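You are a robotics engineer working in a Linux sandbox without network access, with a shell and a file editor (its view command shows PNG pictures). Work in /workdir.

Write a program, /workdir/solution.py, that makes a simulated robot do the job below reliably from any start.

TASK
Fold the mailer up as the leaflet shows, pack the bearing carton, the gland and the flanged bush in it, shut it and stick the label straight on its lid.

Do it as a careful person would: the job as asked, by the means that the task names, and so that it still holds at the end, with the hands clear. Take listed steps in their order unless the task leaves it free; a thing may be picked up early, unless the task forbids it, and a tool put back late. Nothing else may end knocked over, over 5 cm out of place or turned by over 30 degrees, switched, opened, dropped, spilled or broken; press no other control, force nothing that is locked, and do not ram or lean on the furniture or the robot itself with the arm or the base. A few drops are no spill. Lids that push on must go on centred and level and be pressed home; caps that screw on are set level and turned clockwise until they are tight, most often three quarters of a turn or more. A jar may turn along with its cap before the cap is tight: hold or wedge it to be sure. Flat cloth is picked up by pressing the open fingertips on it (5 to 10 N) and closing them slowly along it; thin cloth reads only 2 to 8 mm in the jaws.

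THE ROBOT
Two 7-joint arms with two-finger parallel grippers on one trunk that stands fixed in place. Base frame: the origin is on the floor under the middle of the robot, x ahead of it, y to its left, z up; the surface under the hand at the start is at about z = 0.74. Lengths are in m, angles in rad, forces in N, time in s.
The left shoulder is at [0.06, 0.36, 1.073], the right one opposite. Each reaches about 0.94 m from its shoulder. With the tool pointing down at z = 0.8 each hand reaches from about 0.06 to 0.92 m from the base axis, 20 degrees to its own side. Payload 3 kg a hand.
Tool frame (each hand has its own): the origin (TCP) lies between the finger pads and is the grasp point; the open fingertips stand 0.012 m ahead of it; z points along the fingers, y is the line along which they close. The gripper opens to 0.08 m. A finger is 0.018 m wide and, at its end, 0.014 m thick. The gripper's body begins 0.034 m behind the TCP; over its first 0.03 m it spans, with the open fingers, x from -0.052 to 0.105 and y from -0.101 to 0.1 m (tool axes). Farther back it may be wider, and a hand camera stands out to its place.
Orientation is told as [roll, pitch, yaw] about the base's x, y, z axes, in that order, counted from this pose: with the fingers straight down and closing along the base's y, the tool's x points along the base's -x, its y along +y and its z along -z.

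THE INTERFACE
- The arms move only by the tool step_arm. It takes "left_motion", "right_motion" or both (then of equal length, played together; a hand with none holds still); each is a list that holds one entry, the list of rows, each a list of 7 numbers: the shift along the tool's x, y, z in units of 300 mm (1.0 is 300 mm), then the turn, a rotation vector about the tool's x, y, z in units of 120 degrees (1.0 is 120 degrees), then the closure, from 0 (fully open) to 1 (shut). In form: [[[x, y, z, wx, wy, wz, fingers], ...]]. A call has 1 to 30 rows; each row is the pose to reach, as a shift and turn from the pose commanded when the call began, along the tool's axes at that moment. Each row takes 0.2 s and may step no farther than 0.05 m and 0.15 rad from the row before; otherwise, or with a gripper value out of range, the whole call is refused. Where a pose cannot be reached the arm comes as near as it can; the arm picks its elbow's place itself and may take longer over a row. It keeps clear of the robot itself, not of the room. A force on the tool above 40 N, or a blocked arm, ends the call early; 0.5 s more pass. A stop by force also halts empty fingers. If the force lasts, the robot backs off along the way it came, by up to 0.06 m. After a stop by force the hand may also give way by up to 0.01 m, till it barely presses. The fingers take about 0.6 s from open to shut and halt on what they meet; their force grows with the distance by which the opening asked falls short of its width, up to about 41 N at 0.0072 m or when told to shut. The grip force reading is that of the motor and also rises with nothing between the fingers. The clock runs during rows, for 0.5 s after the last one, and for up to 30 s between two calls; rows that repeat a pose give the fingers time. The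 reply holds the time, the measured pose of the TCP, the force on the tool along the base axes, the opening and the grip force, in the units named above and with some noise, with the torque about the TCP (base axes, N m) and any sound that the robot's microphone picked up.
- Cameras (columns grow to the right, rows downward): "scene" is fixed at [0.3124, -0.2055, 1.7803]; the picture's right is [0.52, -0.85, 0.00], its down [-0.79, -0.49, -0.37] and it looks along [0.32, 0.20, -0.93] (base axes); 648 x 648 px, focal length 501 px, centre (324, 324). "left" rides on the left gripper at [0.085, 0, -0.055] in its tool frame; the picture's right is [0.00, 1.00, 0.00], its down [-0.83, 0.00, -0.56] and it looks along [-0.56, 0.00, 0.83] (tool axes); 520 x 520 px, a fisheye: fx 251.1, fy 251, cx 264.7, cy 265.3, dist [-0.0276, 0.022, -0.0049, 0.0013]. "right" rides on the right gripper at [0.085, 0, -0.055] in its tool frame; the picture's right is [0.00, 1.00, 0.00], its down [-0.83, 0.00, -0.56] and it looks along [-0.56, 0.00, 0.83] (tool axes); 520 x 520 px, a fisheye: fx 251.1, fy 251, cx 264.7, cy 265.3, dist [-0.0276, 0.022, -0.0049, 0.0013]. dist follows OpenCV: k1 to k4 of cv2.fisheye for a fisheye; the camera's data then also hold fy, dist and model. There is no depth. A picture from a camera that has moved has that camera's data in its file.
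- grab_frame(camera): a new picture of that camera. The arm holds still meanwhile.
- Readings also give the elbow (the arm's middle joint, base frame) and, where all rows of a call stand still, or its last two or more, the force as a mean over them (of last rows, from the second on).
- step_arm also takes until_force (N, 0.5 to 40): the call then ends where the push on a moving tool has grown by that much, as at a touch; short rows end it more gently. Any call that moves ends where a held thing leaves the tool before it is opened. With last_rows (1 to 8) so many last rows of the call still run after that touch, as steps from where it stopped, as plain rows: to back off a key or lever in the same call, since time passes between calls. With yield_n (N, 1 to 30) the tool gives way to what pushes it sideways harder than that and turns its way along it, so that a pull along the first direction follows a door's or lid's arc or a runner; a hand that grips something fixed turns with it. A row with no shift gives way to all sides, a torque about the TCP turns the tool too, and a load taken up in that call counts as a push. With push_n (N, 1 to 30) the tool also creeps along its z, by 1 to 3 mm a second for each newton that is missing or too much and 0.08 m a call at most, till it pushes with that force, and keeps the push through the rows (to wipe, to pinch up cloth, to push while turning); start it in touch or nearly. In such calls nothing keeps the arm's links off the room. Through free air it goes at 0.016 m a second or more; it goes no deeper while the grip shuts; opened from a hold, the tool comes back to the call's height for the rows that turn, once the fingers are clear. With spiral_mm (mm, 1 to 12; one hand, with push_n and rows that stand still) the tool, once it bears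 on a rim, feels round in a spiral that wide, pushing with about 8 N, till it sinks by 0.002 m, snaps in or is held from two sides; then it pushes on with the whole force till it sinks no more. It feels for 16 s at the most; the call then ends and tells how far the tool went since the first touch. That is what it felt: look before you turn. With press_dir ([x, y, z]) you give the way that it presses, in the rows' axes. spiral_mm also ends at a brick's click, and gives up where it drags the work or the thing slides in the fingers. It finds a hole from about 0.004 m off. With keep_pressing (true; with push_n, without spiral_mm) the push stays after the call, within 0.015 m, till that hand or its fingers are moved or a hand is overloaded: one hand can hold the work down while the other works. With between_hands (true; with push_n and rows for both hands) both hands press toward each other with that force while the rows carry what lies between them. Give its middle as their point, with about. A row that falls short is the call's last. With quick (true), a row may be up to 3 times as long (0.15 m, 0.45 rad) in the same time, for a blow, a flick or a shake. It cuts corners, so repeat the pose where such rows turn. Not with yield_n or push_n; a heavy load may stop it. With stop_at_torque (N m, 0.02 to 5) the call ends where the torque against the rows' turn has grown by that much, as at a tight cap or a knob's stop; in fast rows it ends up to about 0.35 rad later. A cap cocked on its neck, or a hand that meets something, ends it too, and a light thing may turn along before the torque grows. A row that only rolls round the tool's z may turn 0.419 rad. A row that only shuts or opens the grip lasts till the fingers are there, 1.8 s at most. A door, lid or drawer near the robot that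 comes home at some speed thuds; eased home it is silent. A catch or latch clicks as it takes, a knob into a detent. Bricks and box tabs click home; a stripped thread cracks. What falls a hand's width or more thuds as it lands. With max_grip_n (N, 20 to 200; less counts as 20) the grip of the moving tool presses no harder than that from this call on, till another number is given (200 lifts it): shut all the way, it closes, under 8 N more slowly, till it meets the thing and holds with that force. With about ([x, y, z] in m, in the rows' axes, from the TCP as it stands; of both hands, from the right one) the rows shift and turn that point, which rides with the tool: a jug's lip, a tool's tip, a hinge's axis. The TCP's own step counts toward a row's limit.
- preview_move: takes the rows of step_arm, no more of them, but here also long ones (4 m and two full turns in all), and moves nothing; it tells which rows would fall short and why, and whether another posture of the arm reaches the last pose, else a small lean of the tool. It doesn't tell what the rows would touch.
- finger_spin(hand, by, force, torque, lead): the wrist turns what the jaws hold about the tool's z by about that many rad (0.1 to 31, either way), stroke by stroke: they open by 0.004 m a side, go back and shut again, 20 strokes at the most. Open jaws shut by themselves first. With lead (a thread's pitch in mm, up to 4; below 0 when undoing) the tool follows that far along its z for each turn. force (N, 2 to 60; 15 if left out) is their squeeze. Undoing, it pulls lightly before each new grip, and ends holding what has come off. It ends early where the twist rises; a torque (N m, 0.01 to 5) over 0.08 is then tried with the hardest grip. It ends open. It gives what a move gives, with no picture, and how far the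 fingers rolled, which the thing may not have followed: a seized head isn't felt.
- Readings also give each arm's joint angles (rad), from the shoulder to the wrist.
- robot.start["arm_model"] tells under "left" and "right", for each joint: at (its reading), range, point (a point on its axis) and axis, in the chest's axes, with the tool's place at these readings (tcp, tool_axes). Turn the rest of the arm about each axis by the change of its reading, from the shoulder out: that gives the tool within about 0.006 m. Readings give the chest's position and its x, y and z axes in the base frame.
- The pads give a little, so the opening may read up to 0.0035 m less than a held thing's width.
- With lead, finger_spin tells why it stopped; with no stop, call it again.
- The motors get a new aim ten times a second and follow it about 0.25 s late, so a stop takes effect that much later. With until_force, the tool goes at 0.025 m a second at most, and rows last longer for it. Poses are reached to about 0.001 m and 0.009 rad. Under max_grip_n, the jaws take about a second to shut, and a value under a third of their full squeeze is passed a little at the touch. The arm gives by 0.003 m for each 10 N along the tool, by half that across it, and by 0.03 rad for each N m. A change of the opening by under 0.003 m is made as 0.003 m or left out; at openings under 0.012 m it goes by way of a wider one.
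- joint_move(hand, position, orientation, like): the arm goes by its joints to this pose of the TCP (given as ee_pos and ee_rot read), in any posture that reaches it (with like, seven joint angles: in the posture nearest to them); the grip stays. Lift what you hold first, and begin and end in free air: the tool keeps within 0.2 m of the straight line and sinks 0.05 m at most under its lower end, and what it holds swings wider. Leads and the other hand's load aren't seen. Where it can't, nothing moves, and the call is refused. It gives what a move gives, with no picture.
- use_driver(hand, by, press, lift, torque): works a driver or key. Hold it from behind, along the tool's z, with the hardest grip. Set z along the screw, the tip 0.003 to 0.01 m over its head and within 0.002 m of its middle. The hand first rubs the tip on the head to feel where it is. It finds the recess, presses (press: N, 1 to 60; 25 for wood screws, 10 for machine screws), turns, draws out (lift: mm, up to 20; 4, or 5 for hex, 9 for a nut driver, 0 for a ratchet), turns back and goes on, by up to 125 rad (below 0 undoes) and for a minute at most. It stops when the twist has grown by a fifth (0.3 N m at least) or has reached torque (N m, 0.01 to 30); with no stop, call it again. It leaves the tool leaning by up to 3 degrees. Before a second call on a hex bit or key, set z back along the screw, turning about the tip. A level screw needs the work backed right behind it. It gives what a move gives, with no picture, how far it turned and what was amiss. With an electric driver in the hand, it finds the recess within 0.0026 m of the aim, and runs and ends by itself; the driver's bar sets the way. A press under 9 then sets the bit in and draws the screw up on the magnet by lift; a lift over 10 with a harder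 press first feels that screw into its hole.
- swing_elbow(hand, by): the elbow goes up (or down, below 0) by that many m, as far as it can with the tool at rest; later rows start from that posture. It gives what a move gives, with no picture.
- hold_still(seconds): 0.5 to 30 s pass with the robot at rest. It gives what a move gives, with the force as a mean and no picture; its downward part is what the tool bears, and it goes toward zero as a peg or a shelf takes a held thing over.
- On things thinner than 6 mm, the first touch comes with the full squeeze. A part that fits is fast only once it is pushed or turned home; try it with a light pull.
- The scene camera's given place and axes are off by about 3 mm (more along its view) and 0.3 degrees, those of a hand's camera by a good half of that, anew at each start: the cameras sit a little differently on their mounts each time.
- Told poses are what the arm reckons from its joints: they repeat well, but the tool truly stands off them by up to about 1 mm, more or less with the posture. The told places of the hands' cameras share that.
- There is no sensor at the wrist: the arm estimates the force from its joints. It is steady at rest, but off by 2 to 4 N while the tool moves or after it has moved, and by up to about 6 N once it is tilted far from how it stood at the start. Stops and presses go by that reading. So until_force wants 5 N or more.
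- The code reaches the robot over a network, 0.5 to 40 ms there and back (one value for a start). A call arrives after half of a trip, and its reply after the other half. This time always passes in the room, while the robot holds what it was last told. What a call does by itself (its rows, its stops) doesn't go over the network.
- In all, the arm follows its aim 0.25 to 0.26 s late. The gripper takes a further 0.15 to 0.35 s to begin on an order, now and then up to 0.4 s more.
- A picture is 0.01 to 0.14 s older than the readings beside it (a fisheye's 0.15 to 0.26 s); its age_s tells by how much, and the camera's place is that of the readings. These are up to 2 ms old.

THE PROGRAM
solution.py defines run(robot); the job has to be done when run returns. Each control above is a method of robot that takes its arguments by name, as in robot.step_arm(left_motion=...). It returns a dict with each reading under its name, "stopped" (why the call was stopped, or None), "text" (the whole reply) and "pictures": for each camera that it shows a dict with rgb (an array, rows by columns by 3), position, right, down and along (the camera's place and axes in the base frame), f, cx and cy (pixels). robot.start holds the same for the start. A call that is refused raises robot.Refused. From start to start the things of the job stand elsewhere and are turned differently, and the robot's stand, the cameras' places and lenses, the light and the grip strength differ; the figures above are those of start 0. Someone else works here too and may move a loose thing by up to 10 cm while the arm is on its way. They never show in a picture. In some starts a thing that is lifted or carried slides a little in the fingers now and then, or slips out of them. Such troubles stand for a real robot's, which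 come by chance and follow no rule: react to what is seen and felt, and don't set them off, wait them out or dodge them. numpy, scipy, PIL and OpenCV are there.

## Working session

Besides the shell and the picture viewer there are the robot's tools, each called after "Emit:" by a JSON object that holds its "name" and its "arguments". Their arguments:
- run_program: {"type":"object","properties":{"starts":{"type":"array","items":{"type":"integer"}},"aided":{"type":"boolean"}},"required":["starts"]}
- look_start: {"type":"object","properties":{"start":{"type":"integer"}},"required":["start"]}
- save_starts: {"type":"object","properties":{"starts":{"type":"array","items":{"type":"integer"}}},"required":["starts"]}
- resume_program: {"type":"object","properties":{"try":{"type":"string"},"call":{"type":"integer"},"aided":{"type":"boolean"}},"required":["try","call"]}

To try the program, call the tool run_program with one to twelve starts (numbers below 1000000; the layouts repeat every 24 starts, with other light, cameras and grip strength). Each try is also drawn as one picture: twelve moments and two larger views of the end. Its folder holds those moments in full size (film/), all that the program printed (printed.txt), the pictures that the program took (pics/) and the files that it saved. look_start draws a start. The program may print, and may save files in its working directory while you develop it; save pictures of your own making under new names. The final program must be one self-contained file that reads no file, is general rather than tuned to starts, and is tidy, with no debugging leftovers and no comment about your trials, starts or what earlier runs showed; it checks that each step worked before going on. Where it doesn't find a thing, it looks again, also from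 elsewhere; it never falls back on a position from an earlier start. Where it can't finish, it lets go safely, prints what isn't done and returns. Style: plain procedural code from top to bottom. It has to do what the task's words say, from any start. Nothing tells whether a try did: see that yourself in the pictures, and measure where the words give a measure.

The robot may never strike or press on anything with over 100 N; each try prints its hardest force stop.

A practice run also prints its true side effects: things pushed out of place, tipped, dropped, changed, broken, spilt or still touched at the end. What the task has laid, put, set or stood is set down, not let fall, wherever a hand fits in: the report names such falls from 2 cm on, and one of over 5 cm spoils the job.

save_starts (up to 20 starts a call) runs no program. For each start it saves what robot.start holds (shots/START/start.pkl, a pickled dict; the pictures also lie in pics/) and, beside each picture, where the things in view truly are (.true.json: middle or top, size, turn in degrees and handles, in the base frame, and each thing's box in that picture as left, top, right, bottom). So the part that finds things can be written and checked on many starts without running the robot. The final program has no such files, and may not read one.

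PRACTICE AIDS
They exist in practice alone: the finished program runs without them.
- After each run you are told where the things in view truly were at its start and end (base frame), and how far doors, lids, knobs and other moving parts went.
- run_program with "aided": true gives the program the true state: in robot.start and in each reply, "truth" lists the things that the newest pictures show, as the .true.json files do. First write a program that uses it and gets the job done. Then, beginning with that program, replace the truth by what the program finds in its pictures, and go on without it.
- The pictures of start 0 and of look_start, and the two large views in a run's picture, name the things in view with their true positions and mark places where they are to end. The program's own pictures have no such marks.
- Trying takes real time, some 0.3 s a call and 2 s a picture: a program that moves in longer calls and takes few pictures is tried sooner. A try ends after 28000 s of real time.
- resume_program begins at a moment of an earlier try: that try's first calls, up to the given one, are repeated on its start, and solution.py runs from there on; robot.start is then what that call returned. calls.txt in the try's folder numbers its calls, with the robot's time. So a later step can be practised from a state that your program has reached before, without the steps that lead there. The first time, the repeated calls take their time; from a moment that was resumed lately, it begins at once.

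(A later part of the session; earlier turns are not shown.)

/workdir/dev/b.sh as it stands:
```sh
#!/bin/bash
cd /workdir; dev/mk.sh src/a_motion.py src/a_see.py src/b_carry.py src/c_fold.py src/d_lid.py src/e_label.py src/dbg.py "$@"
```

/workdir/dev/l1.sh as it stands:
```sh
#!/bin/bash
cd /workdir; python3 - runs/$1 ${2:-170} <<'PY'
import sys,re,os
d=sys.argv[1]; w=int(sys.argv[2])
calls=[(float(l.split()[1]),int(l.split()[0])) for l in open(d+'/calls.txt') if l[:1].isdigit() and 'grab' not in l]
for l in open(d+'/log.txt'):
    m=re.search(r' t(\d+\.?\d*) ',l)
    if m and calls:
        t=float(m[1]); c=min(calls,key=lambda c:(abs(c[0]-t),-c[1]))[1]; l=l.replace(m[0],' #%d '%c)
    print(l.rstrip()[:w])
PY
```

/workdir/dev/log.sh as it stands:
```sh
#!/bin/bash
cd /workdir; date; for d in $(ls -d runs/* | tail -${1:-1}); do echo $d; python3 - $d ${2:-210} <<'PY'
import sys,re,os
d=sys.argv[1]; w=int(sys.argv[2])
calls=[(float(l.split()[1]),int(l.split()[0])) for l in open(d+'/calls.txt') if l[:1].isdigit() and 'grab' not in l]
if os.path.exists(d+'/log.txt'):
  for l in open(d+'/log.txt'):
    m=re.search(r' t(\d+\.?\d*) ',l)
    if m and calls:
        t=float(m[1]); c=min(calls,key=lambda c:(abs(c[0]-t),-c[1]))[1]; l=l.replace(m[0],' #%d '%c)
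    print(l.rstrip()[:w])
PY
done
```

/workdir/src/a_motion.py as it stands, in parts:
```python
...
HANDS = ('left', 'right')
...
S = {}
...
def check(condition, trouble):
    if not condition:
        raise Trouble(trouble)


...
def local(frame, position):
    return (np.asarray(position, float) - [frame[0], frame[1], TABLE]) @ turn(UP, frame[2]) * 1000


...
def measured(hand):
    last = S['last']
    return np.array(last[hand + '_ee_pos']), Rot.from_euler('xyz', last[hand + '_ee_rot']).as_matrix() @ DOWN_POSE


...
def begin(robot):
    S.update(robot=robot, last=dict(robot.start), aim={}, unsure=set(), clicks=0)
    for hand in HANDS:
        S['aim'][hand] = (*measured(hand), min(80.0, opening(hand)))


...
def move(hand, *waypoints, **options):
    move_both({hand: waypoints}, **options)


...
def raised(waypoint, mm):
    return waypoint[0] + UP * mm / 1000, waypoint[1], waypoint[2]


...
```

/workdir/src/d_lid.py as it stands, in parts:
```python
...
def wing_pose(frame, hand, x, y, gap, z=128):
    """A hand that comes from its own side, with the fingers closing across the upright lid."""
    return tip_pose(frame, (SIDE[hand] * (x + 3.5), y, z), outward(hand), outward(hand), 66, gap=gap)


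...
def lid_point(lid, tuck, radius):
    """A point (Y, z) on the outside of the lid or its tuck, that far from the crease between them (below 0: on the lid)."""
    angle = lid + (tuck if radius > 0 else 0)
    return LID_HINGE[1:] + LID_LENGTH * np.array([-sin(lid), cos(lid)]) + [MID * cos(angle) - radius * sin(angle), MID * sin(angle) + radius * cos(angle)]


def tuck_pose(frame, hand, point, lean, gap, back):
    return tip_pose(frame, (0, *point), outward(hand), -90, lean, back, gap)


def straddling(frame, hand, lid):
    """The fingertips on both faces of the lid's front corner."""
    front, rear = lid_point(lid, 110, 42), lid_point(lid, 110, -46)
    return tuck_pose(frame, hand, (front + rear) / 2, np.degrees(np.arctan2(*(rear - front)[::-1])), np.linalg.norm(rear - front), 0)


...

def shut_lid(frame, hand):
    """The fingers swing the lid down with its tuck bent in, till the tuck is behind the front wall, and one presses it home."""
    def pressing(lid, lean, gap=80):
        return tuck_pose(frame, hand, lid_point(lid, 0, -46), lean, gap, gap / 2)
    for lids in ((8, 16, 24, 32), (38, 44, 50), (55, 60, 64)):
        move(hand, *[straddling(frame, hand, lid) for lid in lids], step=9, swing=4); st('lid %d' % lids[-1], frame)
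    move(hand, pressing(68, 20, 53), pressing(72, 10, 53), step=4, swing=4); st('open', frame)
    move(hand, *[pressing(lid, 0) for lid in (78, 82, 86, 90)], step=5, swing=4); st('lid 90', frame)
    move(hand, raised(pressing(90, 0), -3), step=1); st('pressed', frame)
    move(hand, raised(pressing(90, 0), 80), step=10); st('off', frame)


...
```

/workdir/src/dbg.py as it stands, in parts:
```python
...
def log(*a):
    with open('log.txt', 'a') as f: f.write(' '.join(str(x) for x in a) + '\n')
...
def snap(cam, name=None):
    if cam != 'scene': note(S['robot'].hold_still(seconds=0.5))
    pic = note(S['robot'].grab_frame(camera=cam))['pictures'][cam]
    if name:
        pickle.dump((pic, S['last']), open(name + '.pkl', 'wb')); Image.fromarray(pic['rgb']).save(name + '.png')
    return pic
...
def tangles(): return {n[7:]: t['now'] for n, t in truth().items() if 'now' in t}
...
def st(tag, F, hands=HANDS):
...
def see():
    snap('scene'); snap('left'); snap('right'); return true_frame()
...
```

```bash
cd /workdir && dev/log.sh 1 400; python3 -c "
from PIL import Image
ims=[Image.open('runs/161_start249/x_%s.png'%c).resize((648,648)) for c in ('scene','left','right')]
o=Image.new('RGB',(648*3,648))
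for i,m in enumerate(ims): o.paste(m,(648*i,0))
o.save('/tmp/a.png')"; grep -h -E "^(lid [0-9]+|open |straddled|pressed)" runs/152_start*/log.txt | head -28 | cut -c1-200
```

```text
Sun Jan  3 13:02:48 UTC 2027
runs/161_start249
time: 614.0
left_ee_pos: [0.4306, 0.2193, 0.8424]
left_ee_rot: [0.448, 0.004, -1.583]
left_wrist_force: [2.1, 0.1, 16.9]
left_wrist_torque: [0.05, -0.11, -0.01]
left_finger_gap: 0.0545
left_finger_force: 5.9
left_joint angles: [-0.792, 0.19, 0.984, 2.681, -1.979, 0.239, 0.503]
left_elbow: [0.1821, 0.386, 1.3748]
right_ee_pos: [0.5095, 0.0735, 0.8725]
right_ee_rot: [-0.012, -1.156, 1.574]
right_wrist_force: [-3.0, 3.2, -1.0]
right_wrist_torque: [-0.06, -0.09, -0.36]
right_finger_gap: 0.0403
right_finger_force: 0.1
right_joint angles: [-0.506, 1.176, 1.278, 2.143, 1.117, 0.04, -2.506]
right_elbow: [0.362, -0.437, 1.1718]
left joints allow a turn about the tool's z of: [4.189, -1.92]
chest position: [-0.0002, -0.0001, 1.0728]
chest axes: [[1.0, 0.0, 0.0002], [0.0, 1.0, 0.0001], [-0.0002, -0.0001, 1.0]]
(np.float64(0.4650141204991033), np.float64(0.22157962959383892), np.float64(-91.0979024784775))
now #357 L(2.9 -34.4 102.4) F(-0 2 17) g54.5 R(147.2 47.3 132.5) F(-3 -3 -1) g40.3 M(0.0 0.0 0.0) bw=91 fw=90 lfe=90 liw=89 llw=91 low=90 lwt=90 lid=59 rlw=103 row=90 rwt=89 tuck=106
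parts [('b', 0, -5, 11, 0)]
straddled t600.2 L(0.1 49.3 163.4) F(-5 3 4) g53.8 R(77.3 57.3 133.0) F(5 -1 4) g4.6 M(-4.4 3.0 -2.3) 
lid 32 t606.5 L(0.2 -1.2 140.5) F(-1 2 4) g53.1 R(144.5 49.0 133.1) F(1 1 3) g39.9 M(-3.7 2.2 -1.7) 
lid 50 t608.2 L(0.2 -21.3 118.5) F(-1 1 3) g53.3 R(144.6 48.9 133.2) F(2 3 3) g39.9 M(-3.4 2.4 -1.3) 
lid 64 t609.7 L(0.0 -31.4 97.7) F(-1 1 3) g53.1 R(144.6 48.8 133.2) F(2 3 3) g39.9 M(-3.3 4.7 -0.3) 
open t611.2 L(-0.1 -33.1 97.1) F(-1 1 4) g52.7 R(144.6 48.9 133.2) F(2 3 3) g39.9 M(-3.2 4.4 -0.4) 
lid 90 t613.0 L(-0.6 -50.1 79.4) F(-2 1 2) g80.0 R(144.6 48.9 133.2) F(3 3 3) g39.9 M(-2.5 -3.1 0.6) 
pressed t614.1 L(-0.6 -50.1 77.6) F(-2 1 2) g79.8 R(144.6 49.0 133.2) F(3 3 3) g39.9 M(-2.5 -3.1 0.6) 
straddled t610.2 L(-0.2 49.2 163.4) F(1 2 6) g53.9 R(77.2 57.7 133.2) F(-1 0 0) g4.6 M(-5.2 3.9 -2.5) 
lid 32 t616.7 L(0.2 -1.0 140.6) F(1 -1 5) g52.8 R(144.2 48.9 133.1) F(-1 3 1) g39.5 M(-5.7 2.6 -1.4) 
lid 50 t618.5 L(-0.0 -21.0 118.7) F(0 -2 5) g53.2 R(144.3 48.8 133.2) F(-1 3 1) g39.5 M(-5.7 2.6 -1.3) 
lid 64 t620.1 L(-0.3 -31.4 97.8) F(0 -1 5) g53.2 R(144.2 48.8 133.2) F(-0 3 1) g39.5 M(-5.6 3.2 -0.9) 
open t621.6 L(-0.1 -33.3 97.6) F(-2 -0 5) g52.8 R(144.3 48.8 133.2) F(-0 3 1) g39.5 M(-5.1 3.1 -0.9) 
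lid 90 t623.4 L(-0.3 -49.2 80.4) F(-1 -1 4) g79.8 R(144.3 48.9 133.2) F(-2 3 1) g39.5 M(-4.8 -3.9 -0.3) 
pressed t624.5 L(-0.4 -49.3 77.7) F(0 -2 4) g79.8 R(144.3 48.8 133.2) F(-2 3 1) g39.5 M(-4.8 -3.9 -0.3) 
straddled t598.5 L(-0.6 48.3 162.3) F(-2 3 7) g51.8 R(77.0 56.5 133.4) F(0 -3 -0) g4.6 M(-4.8 2.4 -1.8) 
lid 32 t603.7 L(0.2 -1.0 140.9) F(1 2 2) g51.8 R(144.2 49.2 132.6) F(-1 -2 -0) g39.6 M(-4.3 1.7 -1.5) 
lid 50 t605.4 L(-0.4 -20.8 118.8) F(-2 -0 4) g51.8 R(144.2 49.2 132.6) F(-1 -1 -1) g39.6 M(-4.6 2.1 -1.3) 
lid 64 t606.9 L(0.1 -31.0 97.9) F(-1 -1 2) g51.8 R(144.2 49.2 132.6) F(-1 -1 -1) g39.6 M(-3.8 2.9 -0.8) 
open t608.4 L(-0.2 -33.3 96.7) F(-1 1 4) g51.5 R(144.2 49.3 132.6) F(-1 -1 0) g39.6 M(-3.7 3.2 -0.7) 
lid 90 t610.1 L(0.1 -49.3 80.1) F(-1 -1 4) g79.9 R(144.2 49.2 132.6) F(-1 -1 0) g39.6 M(-3.2 -4.6 -0.9) 
pressed t611.3 L(0.1 -49.3 77.8) F(-1 -2 4) g79.9 R(144.2 49.2 132.6) F(-1 -1 0) g39.6 M(-3.2 -4.6 -0.9) 
straddled t601.8 L(0.6 48.1 163.4) F(2 2 5) g53.4 R(76.7 56.8 132.0) F(-1 -1 0) g4.8 M(-2.4 1.2 -1.7) 
lid 32 t606.9 L(0.7 -1.0 141.7) F(3 1 5) g53.4 R(144.3 49.4 132.2) F(-3 1 -1) g40.0 M(-2.5 1.0 -1.4) 
lid 50 t608.6 L(0.7 -20.7 119.6) F(1 -1 5) g53.8 R(144.2 49.4 132.3) F(-2 0 -2) g40.0 M(-2.1 1.5 -1.2) 
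lid 64 t610.2 L(0.5 -31.5 98.5) F(-1 -2 4) g53.8 R(144.3 49.4 132.3) F(-2 1 -2) g40.0 M(-1.9 2.9 -0.5) 
open t611.7 L(0.4 -33.1 97.7) F(-2 1 4) g53.1 R(144.4 49.4 132.3) F(-1 1 -1) g40.0 M(-1.6 3.2 -0.3) 
lid 90 t613.4 L(0.5 -49.3 80.7) F(2 -1 5) g80.0 R(144.4 49.4 132.3) F(-1 1 -1) g40.0 M(-0.3 -3.6 -1.3) 
pressed t614.5 L(0.7 -49.3 78.5) F(2 -1 6) g80.0 R(144.4 49.4 132.3) F(-1 1 -1) g40.0 M(-0.3 -3.6 -1.3) 
```

View /tmp/a.png

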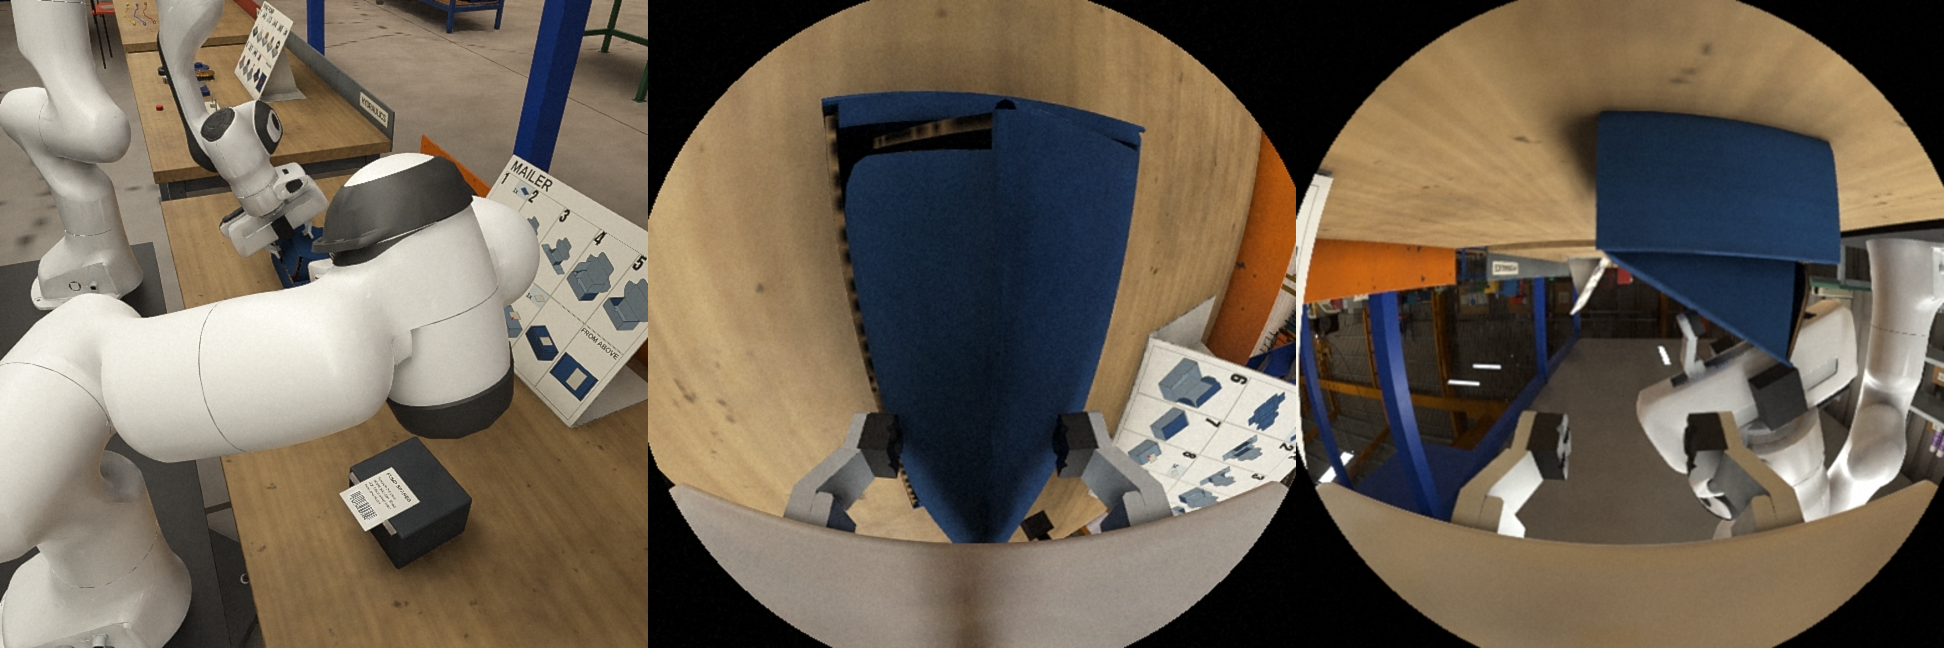

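```bash
cd /workdir && sed -n 1,60p src/a_see.py | cut -c1-200; grep -n "def attempt" -A14 src/a_see.py; grep -n "def look" -A22 src/a_see.py; grep -n "def has_moved" -A12 src/a_see.py;  grep -n "def see_mailer" -A32 src/a_see.py; grep -h -E "^(70|110|straddled|rest|opened|lid [0-9]+|open |pressed|off)" <(dev/l1.sh $(ls runs | grep ^152 | head -1) 60) | tail -14
```

```text
# ---------------------------------------------------------------- seeing

MOUNT_SPREAD = np.array([1.8, 1.8, 2.2, 0.2, 0.2, 0.2])     # mm and degrees that a camera may sit off its told place
WINDOW = np.ones((7, 7), np.uint8)
HAND_HULL = np.array([*product((-32, 32), range(-105, 106, 35), (-30, -130)), *product((-55, 55), (-55, 55), range(-130, -331, -50))])


def sorted_picture(hand, picture):
    """The picture with its pixels sorted by colour. The table's wood sets the white balance.

    Only broad wood counts as table, since the card's cut edges have the same colour. So may the other hand, lit from the table.
    """
    picture, (position, rotation) = dict(picture, hand=hand), measured(OTHER[hand])
    other_hand = cv2.convexHull(np.float32(project(picture, position + HAND_HULL @ rotation.T / 1000)))
    red, green, blue = cv2.split(cv2.GaussianBlur(picture['rgb'].astype(np.float32), (0, 0), 0.7))
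    rows, columns = np.indices(red.shape) - np.array([picture['cy'], picture['cx']])[:, None, None]
    usable = (np.hypot(rows, columns) < 272) & (rows < 168 - 0.0011 * columns ** 2)
    tint, flush = (blue - red) / (blue + red + 12), (red - green) / (red + green + 12)
    light = (red + green + blue) / 3
    brown = usable & (tint < -0.15) & (tint > -0.42) & (flush < 0.2) & (light > 50)
    tint, flush, light = tint - np.median(tint[brown]) - 0.28, flush - np.median(flush[brown]) + 0.1, light / np.median(light[brown])
    grey = usable & (np.abs(tint) < 0.15)
    wood = usable & (np.abs(tint + 0.29) < 0.12) & (flush < 0.2) & (covered(red, [other_hand]) == 0)
    return dict(picture, yellow=-tint - flush - 0.18, light=light, blueness=blue - red, blue=usable & (tint > 0.22),
                wood=wood, table=cv2.morphologyEx(np.uint8(wood), cv2.MORPH_OPEN, WINDOW) > 0,
                white=grey & (light > 1.25), dark=grey & (light < 0.85))


def take_pictures(*hands):
    note(S['robot'].hold_still(seconds=0.5))
    return [sorted_picture(hand, note(S['robot'].grab_frame(camera=hand))['pictures'][hand]) for hand in hands]


def project(picture, positions, mount=None):
    """The pixels of positions in a fisheye picture."""
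    mount = S['mount'][picture['hand']] if mount is None else mount
    axes = np.array([picture['right'], picture['down'], picture['along']])
    seen = ((positions - picture['position']) @ axes.T - mount[:3] / 1000) @ turn(mount[3:], 1)
    aside = np.hypot(seen[..., 0], seen[..., 1]) + 1e-9
    angle = np.minimum(np.arctan2(aside, seen[..., 2]), 1.6)
    bent = angle * np.polyval([*picture['dist'][::-1], 1], angle ** 2)
    return seen[..., :2] * (bent / aside)[..., None] * (picture['f'], picture['fy']) + (picture['cx'], picture['cy'])


def sample(image, pixels):
    """An image's values at a two-dimensional array of pixels."""
    return cv2.remap(np.asarray(image, np.float32), np.asarray(pixels, np.float32), None, cv2.INTER_LINEAR)


def covered(image, faces):
    mask = np.zeros(image.shape, np.uint8)
    for face in faces:
        cv2.fillPoly(mask, [np.round(face * 8).astype(np.int32)], 1, shift=3)
    return mask


def edge_image(signal, inside, outside):
    """An image that falls through zero where the inside colour gives way to the outside one."""
331:def attempt(step, frame, hand):
332-    """Does a step with one hand. If that is stopped, the hand backs off and the other one takes its place again."""
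333-    hold = S['aim'][OTHER[hand]]
334-    try:
335-        step(frame, hand)
336-    except Trouble as trouble:
337-        print('Backing off, as %s.' % trouble); log('ATTEMPT', step.__name__, trouble)
338-        back_off(hand)
339-        play({OTHER[hand]: [hold]}, 12, 3)
340-        if 'out of reach' in str(trouble):
341-            reset_posture(hand)
342-
343-
344-def square_to_robot(frame):
345-    return max(0.44, frame[0]), frame[1], -90.0
314:def look_pose(frame, hand, shift=(0, 0, 0)):
315-    """The hand high beside the mailer, with its camera over the front wall."""
316-    return tip_pose(frame, np.add((SIDE[hand] * 180, -25, 220), shift), -90, gap=80)
317-
318-
319-def rest_pose(hand):
320-    return tip_pose(BASE, (480, -SIDE[hand] * 430, 230), 180, gap=80)
321-
322-
323-def reset_posture(hand, posture=WORKING):
324-    """The arm's posture drifts as it works. This sets it anew, far to the side, and brings the hand back beside the mailer."""
325-    aside = tip_pose(BASE, (630, -SIDE[hand] * 500, 280), 180, gap=80)
326-    travel(hand, aside, 280)
327-    go_by_joints(hand, aside, posture)
328-    travel(hand, look_pose(S['frame'], hand), 230)
329-
330-
331-def attempt(step, frame, hand):
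332-    """Does a step with one hand. If that is stopped, the hand backs off and the other one takes its place again."""
333-    hold = S['aim'][OTHER[hand]]
334-    try:
335-        step(frame, hand)
336-    except Trouble as trouble:
--
374:def look(hand, *folds, shift=(0, 0, 0)):
375-    travel(hand, look_pose(S['frame'], hand, shift), 200)
376-    return see_mailer([hand], *folds)
377-
378-
379-def angle_of(crease):
380-    return S['angles'].get(crease, 0)
381-
382-
383-def see_part(name, pictures=()):
384-    """Finds a part in the pictures at hand, or else looks for it from high over the table. Returns its frame."""
385-    for spot in (None, (470, 330, 280), (600, 330, 280), (470, 160, 300)):
386-        if spot:
387-            travel('left', tip_pose(BASE, spot, 180, gap=80), 290)
388-            pictures = take_pictures('left')
389-        score, frame = max([find_part(picture, name) for picture in pictures] + [(0, BASE)]); vet_part(pictures, name, score, frame)
390-        if score > 0.6:
391-            S['parts'][name] = frame
392-            return frame
393-    raise Trouble('the %s was not found' % name)
394-
395-
396-def see_label(pictures, around, reach):
370:def has_moved(*hands):
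371-    return apart(S['frame'], see_mailer(hands)) > 7
372-
373-
374-def look(hand, *folds, shift=(0, 0, 0)):
375-    travel(hand, look_pose(S['frame'], hand, shift), 200)
376-    return see_mailer([hand], *folds)
377-
378-
379-def angle_of(crease):
380-    return S['angles'].get(crease, 0)
381-
382-
353:def see_mailer(hands, *folds):
354-    """Finds the mailer, from where the hands are or else from elsewhere, and notes which of these sets of new folds it shows."""
355-    options = [{**S['folds'], **fold} for fold in folds or [{}]]
356-    for shift in (None, (0, 0, 40), (0, 30, 80)):
357-        if shift:
358-            travel_both({hand: (*look_pose(square_to_robot(S['frame']), hand, shift)[:2], None) for hand in hands}, 260)
359-        pictures = take_pictures(*hands)
360-        for moved in (False, True):
361-            fits = [fit_mailer(pictures, search_mailer(pictures, angles, S['frame'], 0.14, 40) if moved else S['frame'], angles) for angles in options]
362-            misfits = [misfit(pictures, *fit) + 0.001 * rank for rank, fit in enumerate(fits)]
363-            best = np.argmin(misfits); vet(pictures, *fits[best], options, misfits)
364-            if misfits[best] < GOOD_FIT:
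365-                S.update(frame=fits[best][0], angles=fits[best][1], folds=options[best])
366-                return S['frame']
367-    raise Trouble('the mailer does not look as it should')
368-
369-
370-def has_moved(*hands):
371-    return apart(S['frame'], see_mailer(hands)) > 7
372-
373-
374-def look(hand, *folds, shift=(0, 0, 0)):
375-    travel(hand, look_pose(S['frame'], hand, shift), 200)
376-    return see_mailer([hand], *folds)
377-
378-
379-def angle_of(crease):
380-    return S['angles'].get(crease, 0)
381-
382-
383-def see_part(name, pictures=()):
384-    """Finds a part in the pictures at hand, or else looks for it from high over the table. Returns its frame."""
385-    for spot in (None, (470, 330, 280), (600, 330, 280), (470, 160, 300)):
opened #333 L(-76.7 49.8 133.7) F(-5 3 1) g40.3 R(77.3 58.3 
rest #334 L(-144.2 49.3 133.1) F(-5 3 0) g40.1 R(76.9 58.3 1
70 #336 L(-0.3 60.5 189.2) F(-3 6 4) g75.2 R(76.2 55.9 132.9
110 #337 L(-0.1 58.0 160.8) F(-2 2 7) g75.8 R(76.7 57.6 132.
straddled #338 L(0.1 49.3 163.4) F(-5 3 4) g53.8 R(77.3 57.3
opened #339 L(0.3 48.2 163.1) F(-5 0 4) g53.3 R(76.7 49.1 13
rest #340 L(0.4 48.0 163.0) F(-5 -0 4) g53.3 R(144.4 49.5 13
lid 32 #342 L(0.2 -1.2 140.5) F(-1 2 4) g53.1 R(144.5 49.0 1
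lid 50 #343 L(0.2 -21.3 118.5) F(-1 1 3) g53.3 R(144.6 48.9 
lid 64 #344 L(0.0 -31.4 97.7) F(-1 1 3) g53.1 R(144.6 48.8 1
open #345 L(-0.1 -33.1 97.1) F(-1 1 4) g52.7 R(144.6 48.9 13
lid 90 #346 L(-0.6 -50.1 79.4) F(-2 1 2) g80.0 R(144.6 48.9 
pressed #347 L(-0.6 -50.1 77.6) F(-2 1 2) g79.8 R(144.6 49.0
off #348 L(-0.6 -49.6 159.3) F(-3 0 0) g79.8 R(144.6 49.0 13
```

```bash
cd /workdir && python3 - <<'EOF'
import sys; sys.path.insert(0,'dev'); from ed import *
sub('d_lid','''def straddling(frame, hand, lid):
    """The fingertips on both faces of the lid's front corner."""
    front, rear = lid_point(lid, 110, 42), lid_point(lid, 110, -46)''','''def straddling(frame, hand, lid, tuck=110):
    """The fingertips on both faces of the lid's front corner."""
    front, rear = lid_point(lid, tuck, 42), lid_point(lid, tuck, -46)''')
EOF
cat > src/t4.py <<'EOF'
SHOW=('lid','tuck','fw','bw','llw','rlw')
def run(robot):
    begin(robot); frame=S['frame']=(0.462,0.2184,-90.6); hand='left'
    def sh(t):
        see(); st(t,frame,['left']); A=tangles()
        try: log('    tip',np.round(lid_point(A['lid'],A['tuck flap'],60),1), S['last']['left_finger_force'])
        except KeyError: pass
    sh('start')
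    move(hand, *[straddling(frame, hand, lid) for lid in (8,16,24,32)], step=9, swing=4); sh('32')
    move(hand, *[straddling(frame, hand, lid) for lid in (38,44,50)], step=9, swing=4); sh('50')
    for tuck in (117,124,131):
        move(hand, *[straddling(frame, hand, 50, tuck)]*3, step=9, swing=4); sh('50 t%d'%tuck)
    snap('left','l'); snap('right','r')
    move(hand, *[straddling(frame, hand, lid, tuck) for lid in (55,60,64)], step=9, swing=4); sh('64')
    def pressing(lid, lean, gap=80):
        return tuck_pose(frame, hand, lid_point(lid, 0, -46), lean, gap, gap / 2)
    move(hand, pressing(68, 20, 53), pressing(72, 10, 53), step=4, swing=4); sh('open')
    move(hand, *[pressing(lid, 0) for lid in (78, 82, 86, 90)], step=5, swing=4); sh('lid 90')
    move(hand, raised(pressing(90, 0), -3), step=1); sh('pressed')
    move(hand, raised(pressing(90, 0), 80), step=10); sh('off')
EOF
dev/b.sh src/t4.py; grep -n "wing\|tuck" src/a_see.py | cut -c1-220
```

```text
117:    'tuck': ('lid', [(-82.5, 238.7), (82.5, 238.7), (82.5, 279), (77, 291.5), (64, 297), (-64, 297), (-77, 291.5), (-82.5, 279)])}
124:    'wing': ('lid', [(87, 232), (87, 127), (105, 133), (120, 146), (142, 175), (142, 211.5)])}
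```

Emit:
{"name": "resume_program", "arguments": {"try": "160_start249", "call": 349, "aided": true}}

```text
start 249: the program crashed; ended at 633 s after 40 calls; force stops 1, the hardest at 48 N; side effects: sp box lid is still touched; sp box flap is still touched; sp box right dust is still touched; picture: runs/162_start249/film.png
truly, at the start (base frame, m): mailer middle [0.34, -0.046, 0.741], turned -76.0 degrees; bearing carton middle [0.287, 0.299, 0.748], turned -15.0 degrees; mailer inside top [0.344, -0.045, 0.743], turned -76.0 degrees; gland middle [0.597, 0.372, 0.748], turned -167.0 degrees; flanged bush middle [0.483, 0.295, 0.749], turned 106.0 degrees; label middle [0.374, -0.368, 0.815], turned -79.0 degrees; mailer back wall middle [0.429, -0.023, 0.741], turned to -0.0 degrees (shut 90.0, open 0.0); mailer right back ear middle [0.457, -0.141, 0.741], turned to 0.0 degrees (shut 90.0, open 0.0); mailer right lid wing middle [0.544, -0.109, 0.741], turned to 0.0 degrees (shut 90.0, open 0.0); mailer lid middle [0.516, -0.001, 0.741], turned to -0.0 degrees (shut 90.0, open 0.0); mailer right outer wall middle [0.372, -0.173, 0.741], turned to -0.0 degrees (shut 90.0, open 0.0); mailer tuck flap middle [0.6, 0.02, 0.741], turned to -0.0 degrees (shut 90.0, open 0.0); mailer right wall top middle [0.381, -0.208, 0.741], turned to 0.0 degrees (shut 90.0, open 0.0); mailer left lid wing middle [0.489, 0.107, 0.741], turned to 0.0 degrees (shut 90.0, open 0.0); mailer left back ear middle [0.398, 0.094, 0.741], turned to 0.0 degrees (shut 90.0, open 0.0); mailer right inner wall middle [0.39, -0.242, 0.741], turned to 0.0 degrees (shut 90.0, open 0.0)
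truly, at the end (base frame, m): mailer middle [0.466, 0.217, 0.749], turned -73.0 degrees; bearing carton middle [0.456, 0.214, 0.758], turned 15.0 degrees; label middle [0.374, -0.368, 0.815], turned -79.0 degrees; mailer tuck flap middle [0.439, 0.215, 0.859], turned to 139.9 degrees (shut 90.0, open 0.0); mailer right lid wing middle [0.492, 0.166, 0.853], turned to 172.0 degrees (shut 90.0, open 0.0); mailer lid middle [0.476, 0.227, 0.851], turned to 47.9 degrees (shut 90.0, open 0.0); mailer right wall top middle [0.492, 0.13, 0.819], turned to 89.2 degrees (shut 90.0, open 0.0); mailer right outer wall middle [0.494, 0.125, 0.787], turned to 89.6 degrees (shut 90.0, open 0.0); mailer left lid wing middle [0.435, 0.303, 0.828], turned to 91.3 degrees (shut 90.0, open 0.0); mailer front wall middle [0.408, 0.201, 0.779], turned to 89.5 degrees (shut 90.0, open 0.0); mailer left wall top middle [0.435, 0.311, 0.808], turned to 90.2 degrees (shut 90.0, open 0.0); mailer back wall middle [0.521, 0.236, 0.782], turned to 91.2 degrees (shut 90.0, open 0.0); mailer left inner wall middle [0.438, 0.306, 0.776], turned to 89.2 degrees (shut 90.0, open 0.0); mailer left outer wall middle [0.436, 0.313, 0.775], turned to 89.6 degrees (shut 90.0, open 0.0); leaflet middle [0.807, -0.084, 0.873], turned -85.0 degrees
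truly, parts that move: mailer back wall turns from 90 (shut) to 0 (open) degrees: -0 at the start, -0 to 91.2 on the way, 91.2 at the end; mailer right back ear turns from 90 (shut) to 0 (open) degrees: 0 at the start, 0 to 172 on the way, 89.5 at the end; mailer right lid wing turns from 90 (shut) to 0 (open) degrees: 0 at the start, 0 to 172 on the way, 172 at the end; mailer lid turns from 90 (shut) to 0 (open) degrees: -0 at the start, -2.4 to 47.9 on the way, 47.9 at the end; mailer right outer wall turns from 90 (shut) to 0 (open) degrees: -0 at the start, -0 to 90.4 on the way, 89.6 at the end; mailer tuck flap turns from 90 (shut) to 0 (open) degrees: -0 at the start, -1.3 to 139.9 on the way, 139.9 at the end; mailer right wall top turns from 90 (shut) to 0 (open) degrees: 0 at the start, 0 to 98.9 on the way, 89.2 at the end; mailer left lid wing turns from 90 (shut) to 0 (open) degrees: 0 at the start, 0 to 172 on the way, 91.3 at the end
Traceback (most recent call last):
  File "solution.py", line 1750, in run
    move(hand, *[straddling(frame, hand, lid, tuck) for lid in (55,60,64)], step=9, swing=4); sh('64')
    ~~~~^^^^^^^^^^^^^^^^^^^^^^^^^^^^^^^^^^^^^^^^^^^^^^^^^^^^^^^^^^^^^^^^^^^^^^^^^^^^^^^^^^^^
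  File "solution.py", line 176, in move
    move_both({hand: waypoints}, **options)
    ~~~~~~~~~^^^^^^^^^^^^^^^^^^^^^^^^^^^^^^
  File "solution.py", line 172, in move_both
    raise Trouble('a move was stopped: %s' % stop)
<run_path>.Trouble: a move was stopped: stopped in row 4 (left hand): the force on the tool passed its limit at 48 N (the readings are from after the stop); the commanded pose is now the measured one
```

```bash
cd /workdir && dev/log.sh 1 200
```

```text
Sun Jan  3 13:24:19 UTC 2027
runs/162_start249
start #353 L(-0.2 46.8 162.1) F(-2 4 5) g52.1 M(-3.2 2.1 -1.1) bw=91 fw=90 llw=91 rlw=132 tuck=108
    tip [ -1. 163.] 1.9
32 #359 L(0.3 0.4 142.2) F(-3 7 10) g54.0 M(1.8 -9.3 10.9) bw=91 fw=90 llw=91 lid=21 rlw=172 tuck=122
    tip [-19.7 126.2] 3.3
50 #365 L(0.6 -14.0 125.3) F(-3 15 32) g57.6 M(2.1 -3.6 16.7) tilt1 bw=91 fw=90 llw=91 lid=37 rlw=172 tuck=124
    tip [-31.3 101.7] 14.3
50 #76 t621.5 L(0.4 -13.8 124.3) F(-2 12 32) g54.7 M(2.2 -2.3 17.5) tilt2 bw=91 fw=90 llw=91 lid=39 rlw=172 tuck=127
    tip [-29.6  97.6] 16.4
50 #78 t624.9 L(0.0 -13.3 124.1) F(-2 8 31) g51.4 M(2.2 -2.1 17.4) tilt2 bw=91 fw=90 llw=91 lid=40 rlw=172 tuck=130
    tip [-27.1  94.9] 24.4
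50 #82 t628.8 L(-0.4 -12.1 123.4) F(-2 7 30) g49.0 M(2.2 -1.0 17.4) tilt3 bw=91 fw=90 llw=91 lid=42 rlw=172 tuck=132
    tip [-25.5  92.1] 24.3
STOP stopped in row 4 (left hand): the force on the tool passed its limit at 48 N (the readings [] [[-0.838, 0.127, 1.047, 2.669, -1.899, 0.246, 0.504], [-0.309, 1.262, 1.264, 2.002, 1.052, -0.047, -2
```

```bash
cd /workdir && sed -i "s/^    sh('start')/    move('right', wing_pose(frame, 'right', 130, 49, 40), step=14); sh('start')/" src/t4.py && dev/b.sh src/t4.py
```

```text
(no output)
```

Emit:
{"name": "resume_program", "arguments": {"try": "160_start249", "call": 349, "aided": true}}

```text
start 249: the program ran to its end; ended at 652 s after 70 calls; force stops 0; side effects: none; picture: runs/163_start249/film.png
truly, at the start (base frame, m): mailer middle [0.34, -0.046, 0.741], turned -76.0 degrees; bearing carton middle [0.287, 0.299, 0.748], turned -15.0 degrees; mailer inside top [0.344, -0.045, 0.743], turned -76.0 degrees; gland middle [0.597, 0.372, 0.748], turned -167.0 degrees; flanged bush middle [0.483, 0.295, 0.749], turned 106.0 degrees; label middle [0.374, -0.368, 0.815], turned -79.0 degrees; mailer back wall middle [0.429, -0.023, 0.741], turned to -0.0 degrees (shut 90.0, open 0.0); mailer right back ear middle [0.457, -0.141, 0.741], turned to 0.0 degrees (shut 90.0, open 0.0); mailer right lid wing middle [0.544, -0.109, 0.741], turned to 0.0 degrees (shut 90.0, open 0.0); mailer lid middle [0.516, -0.001, 0.741], turned to -0.0 degrees (shut 90.0, open 0.0); mailer right outer wall middle [0.372, -0.173, 0.741], turned to -0.0 degrees (shut 90.0, open 0.0); mailer tuck flap middle [0.6, 0.02, 0.741], turned to -0.0 degrees (shut 90.0, open 0.0); mailer right wall top middle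 [0.381, -0.208, 0.741], turned to 0.0 degrees (shut 90.0, open 0.0); mailer left lid wing middle [0.489, 0.107, 0.741], turned to 0.0 degrees (shut 90.0, open 0.0); mailer left back ear middle [0.398, 0.094, 0.741], turned to 0.0 degrees (shut 90.0, open 0.0); mailer right inner wall middle [0.39, -0.242, 0.741], turned to 0.0 degrees (shut 90.0, open 0.0)
truly, at the end (base frame, m): mailer middle [0.472, 0.221, 0.741], turned -91.0 degrees; label middle [0.374, -0.368, 0.815], turned -79.0 degrees; mailer right wall top middle [0.47, 0.125, 0.807], turned to 89.2 degrees (shut 90.0, open 0.0); mailer lid middle [0.472, 0.221, 0.804], turned to 91.2 degrees (shut 90.0, open 0.0); mailer right outer wall middle [0.47, 0.122, 0.774], turned to 89.6 degrees (shut 90.0, open 0.0); mailer right inner wall middle [0.47, 0.129, 0.775], turned to 90.2 degrees (shut 90.0, open 0.0); mailer front wall middle [0.412, 0.222, 0.774], turned to 89.3 degrees (shut 90.0, open 0.0); mailer tuck flap middle [0.415, 0.222, 0.773], turned to 88.4 degrees (shut 90.0, open 0.0); mailer left wall top middle [0.474, 0.316, 0.807], turned to 90.2 degrees (shut 90.0, open 0.0); mailer left lid wing middle [0.474, 0.307, 0.78], turned to 91.3 degrees (shut 90.0, open 0.0); mailer left front ear middle [0.441, 0.316, 0.773], turned to 89.5 degrees (shut 90.0, open 0.0); mailer left inner wall middle [0.473, 0.312, 0.774], turned to 89.2 degrees (shut 90.0, open 0.0); mailer left outer wall middle [0.474, 0.319, 0.774], turned to 89.6 degrees (shut 90.0, open 0.0); mailer back wall middle [0.53, 0.219, 0.774], turned to 91.1 degrees (shut 90.0, open 0.0); leaflet middle [0.807, -0.084, 0.873], turned -85.0 degrees
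truly, parts that move: mailer back wall turns from 90 (shut) to 0 (open) degrees: -0 at the start, -0 to 91.2 on the way, 91.1 at the end; mailer right back ear turns from 90 (shut) to 0 (open) degrees: 0 at the start, 0 to 0 on the way, 0 at the end; mailer right lid wing turns from 90 (shut) to 0 (open) degrees: 0 at the start, 0 to 132.4 on the way, 103.2 at the end; mailer lid turns from 90 (shut) to 0 (open) degrees: -0 at the start, -0 to 91.2 on the way, 91.2 at the end; mailer right outer wall turns from 90 (shut) to 0 (open) degrees: -0 at the start, -0 to 89.6 on the way, 89.6 at the end; mailer tuck flap turns from 90 (shut) to 0 (open) degrees: -0 at the start, -0 to 115 on the way, 88.4 at the end; mailer right wall top turns from 90 (shut) to 0 (open) degrees: 0 at the start, 0 to 89.2 on the way, 89.2 at the end; mailer left lid wing turns from 90 (shut) to 0 (open) degrees: 0 at the start, 0 to 91.4 on the way, 91.3 at the end
```

```bash
cd /workdir && dev/log.sh 1 200
```

```text
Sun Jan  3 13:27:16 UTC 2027
runs/163_start249
start #354 L(-0.1 46.6 161.9) F(-1 3 5) g52.1 M(-3.1 2.1 -1.1) bw=91 fw=90 llw=91 lid=2 rlw=104 tuck=108
    tip [ -1.5 162.7] 2.1
32 #360 L(0.3 -1.3 139.9) F(0 2 2) g52.3 M(-3.2 1.5 -0.9) bw=91 fw=90 llw=91 lid=32 rlw=103 tuck=110
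    tip [-39. 118.] 2.8
50 #366 L(0.2 -21.4 117.3) F(-0 -1 5) g52.1 M(-2.7 2.0 -0.6) bw=91 fw=90 llw=91 lid=50 rlw=103 tuck=110
    tip [-51.2  84.2] 2.2
50 #76 t622.0 L(-0.2 -20.0 116.0) F(-2 -1 4) g48.5 M(-3.1 4.0 -0.0) bw=91 fw=90 llw=91 lid=51 rlw=103 tuck=114
    tip [-47.6  80.6] 1.6
50 #78 t625.4 L(0.1 -17.3 115.9) F(-2 -0 4) g45.4 M(-3.1 7.7 0.2) bw=91 fw=90 llw=91 lid=52 rlw=103 tuck=115
    tip [-46.3  79. ] 5.1
50 #82 t629.2 L(-0.2 -15.8 115.4) F(-1 -1 4) g41.5 M(-3.7 12.2 0.5) bw=91 fw=90 llw=91 lid=54 rlw=103 tuck=115
    tip [-46.7  74.4] 6.1
64 #394 L(-0.3 -25.7 95.7) F(-2 1 4) g40.3 M(-3.8 14.1 0.5) bw=91 fw=90 llw=91 lid=67 rlw=103 tuck=113
    tip [-47.9  50.6] 2.4
open #400 L(-0.1 -33.8 95.4) F(-1 1 0) g53.0 M(-2.9 11.4 -0.3) bw=91 fw=89 llw=91 lid=74 rlw=103 tuck=102
    tip [-57.2  38.7] 0.1
lid 90 #406 L(0.0 -49.8 78.7) F(-1 -0 2) g79.9 M(-2.3 9.7 -0.6) bw=91 fw=89 llw=91 lid=90 tuck=90
    tip [-57.5   6.8] 0.1
pressed #412 L(-0.1 -49.7 77.0) F(-2 -1 4) g79.7 M(-2.3 9.7 -0.6) bw=91 fw=89 llw=91 lid=91 tuck=88
    tip [-57.5   4.2] 0.0
off #418 L(0.0 -49.7 158.7) F(-1 2 -0) g79.9 M(-2.3 9.7 -0.6) bw=91 fw=89 llw=91 lid=91 tuck=88
    tip [-57.5   4.2] 0.2
```

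```bash
cd /workdir && python3 - <<'EOF'
import sys; sys.path.insert(0,'dev'); from ed import *
sub('d_lid','''def shut_lid(frame, hand):
    """The fingers swing the lid down with its tuck bent in, till the tuck is behind the front wall, and one presses it home."""''','''def enter_tuck(frame, hand, tuck):
    """Bends the tuck that far and lowers the lid. Tells whether the tuck went in, for on the front wall's edge it holds the hand up."""
    move(hand, *[straddling(frame, hand, 50, tuck)] * 3, step=9, swing=4); st('lid 50', frame)
    move(hand, *[straddling(frame, hand, lid, tuck) for lid in (55, 60, 64)], step=9, swing=4); st('lid 64 dz %.1f' % (1000 * (measured(hand)[0][2] - S['aim'][hand][0][2])), frame)
    return measured(hand)[0][2] - S['aim'][hand][0][2] < 0.0028


def shut_lid(frame, hand):
    """The fingers swing the lid down with its tuck bent in, till the tuck is behind the front wall, and one presses it home."""''')
sub('d_lid','''    for lids in ((8, 16, 24, 32), (38, 44, 50), (55, 60, 64)):
        move(hand, *[straddling(frame, hand, lid) for lid in lids], step=9, swing=4); st('lid %d' % lids[-1], frame)
''','''    move(hand, *[straddling(frame, hand, lid) for lid in range(6, 45, 6)], step=9, swing=4); st('lid 42', frame)
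    check(any(enter_tuck(frame, hand, tuck) for tuck in (118, 125, 132)), 'the tuck does not go behind the front wall')
''')
EOF
cat > src/t4.py <<'EOF'
SHOW=('lid','tuck','fw','bw','llw','rlw')
_st=st
def st(t,F,hands=HANDS):
    see(); _st(t,F,['left'])
def run(robot):
    begin(robot); frame=S['frame']=(0.462,0.2184,-90.6); hand='left'
    log(local(frame,straddling(frame,hand,64)[0]), [straddling(frame,hand,64,t)[2] for t in (104,110,118,125,132)])
    move('right', wing_pose(frame, 'right', 130, 49, 40), step=14)
    move(hand, *[straddling(frame, hand, lid) for lid in range(6, 45, 6)], step=9, swing=4)
    log(enter_tuck(frame,hand,103))
    log(enter_tuck(frame,hand,118))
    def pressing(lid, lean, gap=80):
        return tuck_pose(frame, hand, lid_point(lid, 0, -46), lean, gap, gap / 2)
    move(hand, pressing(68, 20, 53), pressing(72, 10, 53), step=4, swing=4); st('open',frame)
    move(hand, *[pressing(lid, 0) for lid in (78, 82, 86, 90)], step=5, swing=4); st('lid 90',frame)
    move(hand, raised(pressing(90, 0), -3), step=1); st('pressed',frame)
    move(hand, raised(pressing(90, 0), 80), step=10); st('off',frame)
EOF
dev/b.sh src/t4.py
```

```text
(no output)
```

Emit:
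{"name": "resume_program", "arguments": {"try": "160_start249", "call": 349, "aided": true}}

```text
start 249: the program crashed; ended at 628 s after 27 calls; force stops 1, the hardest at 46 N; side effects: sp box lid is still touched; sp box flap is still touched; picture: runs/164_start249/film.png
truly, at the start (base frame, m): mailer middle [0.34, -0.046, 0.741], turned -76.0 degrees; bearing carton middle [0.287, 0.299, 0.748], turned -15.0 degrees; mailer inside top [0.344, -0.045, 0.743], turned -76.0 degrees; gland middle [0.597, 0.372, 0.748], turned -167.0 degrees; flanged bush middle [0.483, 0.295, 0.749], turned 106.0 degrees; label middle [0.374, -0.368, 0.815], turned -79.0 degrees; mailer back wall middle [0.429, -0.023, 0.741], turned to -0.0 degrees (shut 90.0, open 0.0); mailer right back ear middle [0.457, -0.141, 0.741], turned to 0.0 degrees (shut 90.0, open 0.0); mailer right lid wing middle [0.544, -0.109, 0.741], turned to 0.0 degrees (shut 90.0, open 0.0); mailer lid middle [0.516, -0.001, 0.741], turned to -0.0 degrees (shut 90.0, open 0.0); mailer right outer wall middle [0.372, -0.173, 0.741], turned to -0.0 degrees (shut 90.0, open 0.0); mailer tuck flap middle [0.6, 0.02, 0.741], turned to -0.0 degrees (shut 90.0, open 0.0); mailer right wall top middle [0.381, -0.208, 0.741], turned to 0.0 degrees (shut 90.0, open 0.0); mailer left lid wing middle [0.489, 0.107, 0.741], turned to 0.0 degrees (shut 90.0, open 0.0); mailer left back ear middle [0.398, 0.094, 0.741], turned to 0.0 degrees (shut 90.0, open 0.0); mailer right inner wall middle [0.39, -0.242, 0.741], turned to 0.0 degrees (shut 90.0, open 0.0)
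truly, at the end (base frame, m): mailer middle [0.473, 0.221, 0.741], turned -90.0 degrees; bearing carton middle [0.466, 0.221, 0.751], turned -2.0 degrees; label middle [0.374, -0.368, 0.815], turned -79.0 degrees; mailer tuck flap middle [0.416, 0.221, 0.832], turned to 90.2 degrees (shut 90.0, open 0.0); mailer lid middle [0.48, 0.221, 0.832], turned to 62.2 degrees (shut 90.0, open 0.0); mailer front wall middle [0.414, 0.221, 0.774], turned to 89.3 degrees (shut 90.0, open 0.0); mailer right wall top middle [0.473, 0.126, 0.807], turned to 89.2 degrees (shut 90.0, open 0.0); mailer right lid wing middle [0.469, 0.14, 0.812], turned to 103.2 degrees (shut 90.0, open 0.0); mailer left lid wing middle [0.468, 0.308, 0.811], turned to 91.3 degrees (shut 90.0, open 0.0); mailer left wall top middle [0.473, 0.316, 0.807], turned to 90.2 degrees (shut 90.0, open 0.0); mailer right outer wall middle [0.473, 0.123, 0.774], turned to 89.6 degrees (shut 90.0, open 0.0); mailer back wall middle [0.531, 0.221, 0.774], turned to 90.9 degrees (shut 90.0, open 0.0); mailer left inner wall middle [0.473, 0.313, 0.775], turned to 89.2 degrees (shut 90.0, open 0.0); mailer left outer wall middle [0.473, 0.32, 0.774], turned to 89.6 degrees (shut 90.0, open 0.0); leaflet middle [0.807, -0.084, 0.873], turned -85.0 degrees
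truly, parts that move: mailer back wall turns from 90 (shut) to 0 (open) degrees: -0 at the start, -0 to 91.2 on the way, 90.9 at the end; mailer right back ear turns from 90 (shut) to 0 (open) degrees: 0 at the start, 0 to 0 on the way, 0 at the end; mailer right lid wing turns from 90 (shut) to 0 (open) degrees: 0 at the start, 0 to 132.4 on the way, 103.2 at the end; mailer lid turns from 90 (shut) to 0 (open) degrees: -0 at the start, -0 to 62.2 on the way, 62.2 at the end; mailer right outer wall turns from 90 (shut) to 0 (open) degrees: -0 at the start, -0 to 89.6 on the way, 89.6 at the end; mailer tuck flap turns from 90 (shut) to 0 (open) degrees: -0 at the start, -0 to 109.6 on the way, 90.2 at the end; mailer right wall top turns from 90 (shut) to 0 (open) degrees: 0 at the start, 0 to 89.2 on the way, 89.2 at the end; mailer left lid wing turns from 90 (shut) to 0 (open) degrees: 0 at the start, 0 to 91.4 on the way, 91.3 at the end
Traceback (most recent call last):
  File "solution.py", line 1757, in run
    move(hand, pressing(68, 20, 53), pressing(72, 10, 53), step=4, swing=4); st('open',frame)
    ~~~~^^^^^^^^^^^^^^^^^^^^^^^^^^^^^^^^^^^^^^^^^^^^^^^^^^^^^^^^^^^^^^^^^^^
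  File "solution.py", line 176, in move
    move_both({hand: waypoints}, **options)
    ~~~~~~~~~^^^^^^^^^^^^^^^^^^^^^^^^^^^^^^
  File "solution.py", line 172, in move_both
    raise Trouble('a move was stopped: %s' % stop)
<run_path>.Trouble: a move was stopped: stopped in row 6 (left hand): the force on the tool passed its limit at 46 N (the readings are from after the stop); the commanded pose is now the measured one
```

```bash
cd /workdir && dev/log.sh 1 200
```

```text
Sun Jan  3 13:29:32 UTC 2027
runs/164_start249
[ 2.41477291e-14 -3.10998991e+01  9.74571549e+01] [np.float64(56.63003192361757), np.float64(53.03349987245856), np.float64(48.01742046322992), np.float64(43.440049304707664), np.float64(38.7063387403
lid 50 #356 L(0.2 -23.0 118.4) F(-1 -0 4) g58.1 M(-3.0 1.7 -0.5) bw=91 fw=90 llw=91 lid=49 rlw=103 tuck=102
lid 64 dz 3.3 #362 L(0.7 -32.4 101.5) F(3 3 16) g59.5 M(-2.7 2.0 -0.5) bw=91 fw=90 llw=91 lid=59 rlw=103 tuck=102
False
lid 50 #368 L(0.0 -19.7 115.7) F(-1 -1 2) g48.2 M(-3.1 7.8 0.0) bw=91 fw=91 llw=91 lid=54 rlw=103 tuck=108
lid 64 dz 5.6 #374 L(0.4 -27.3 102.5) F(1 3 23) g52.6 M(-2.7 9.3 0.3) bw=91 fw=91 llw=91 lid=59 rlw=103 tuck=107
False
STOP stopped in row 6 (left hand): the force on the tool passed its limit at 46 N (the readings [] [[-0.674, 0.124, 0.853, 2.749, -1.14, 0.141, -0.295], [-0.506, 1.176, 1.278, 2.149, 1.098, 0.038, -2.
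```

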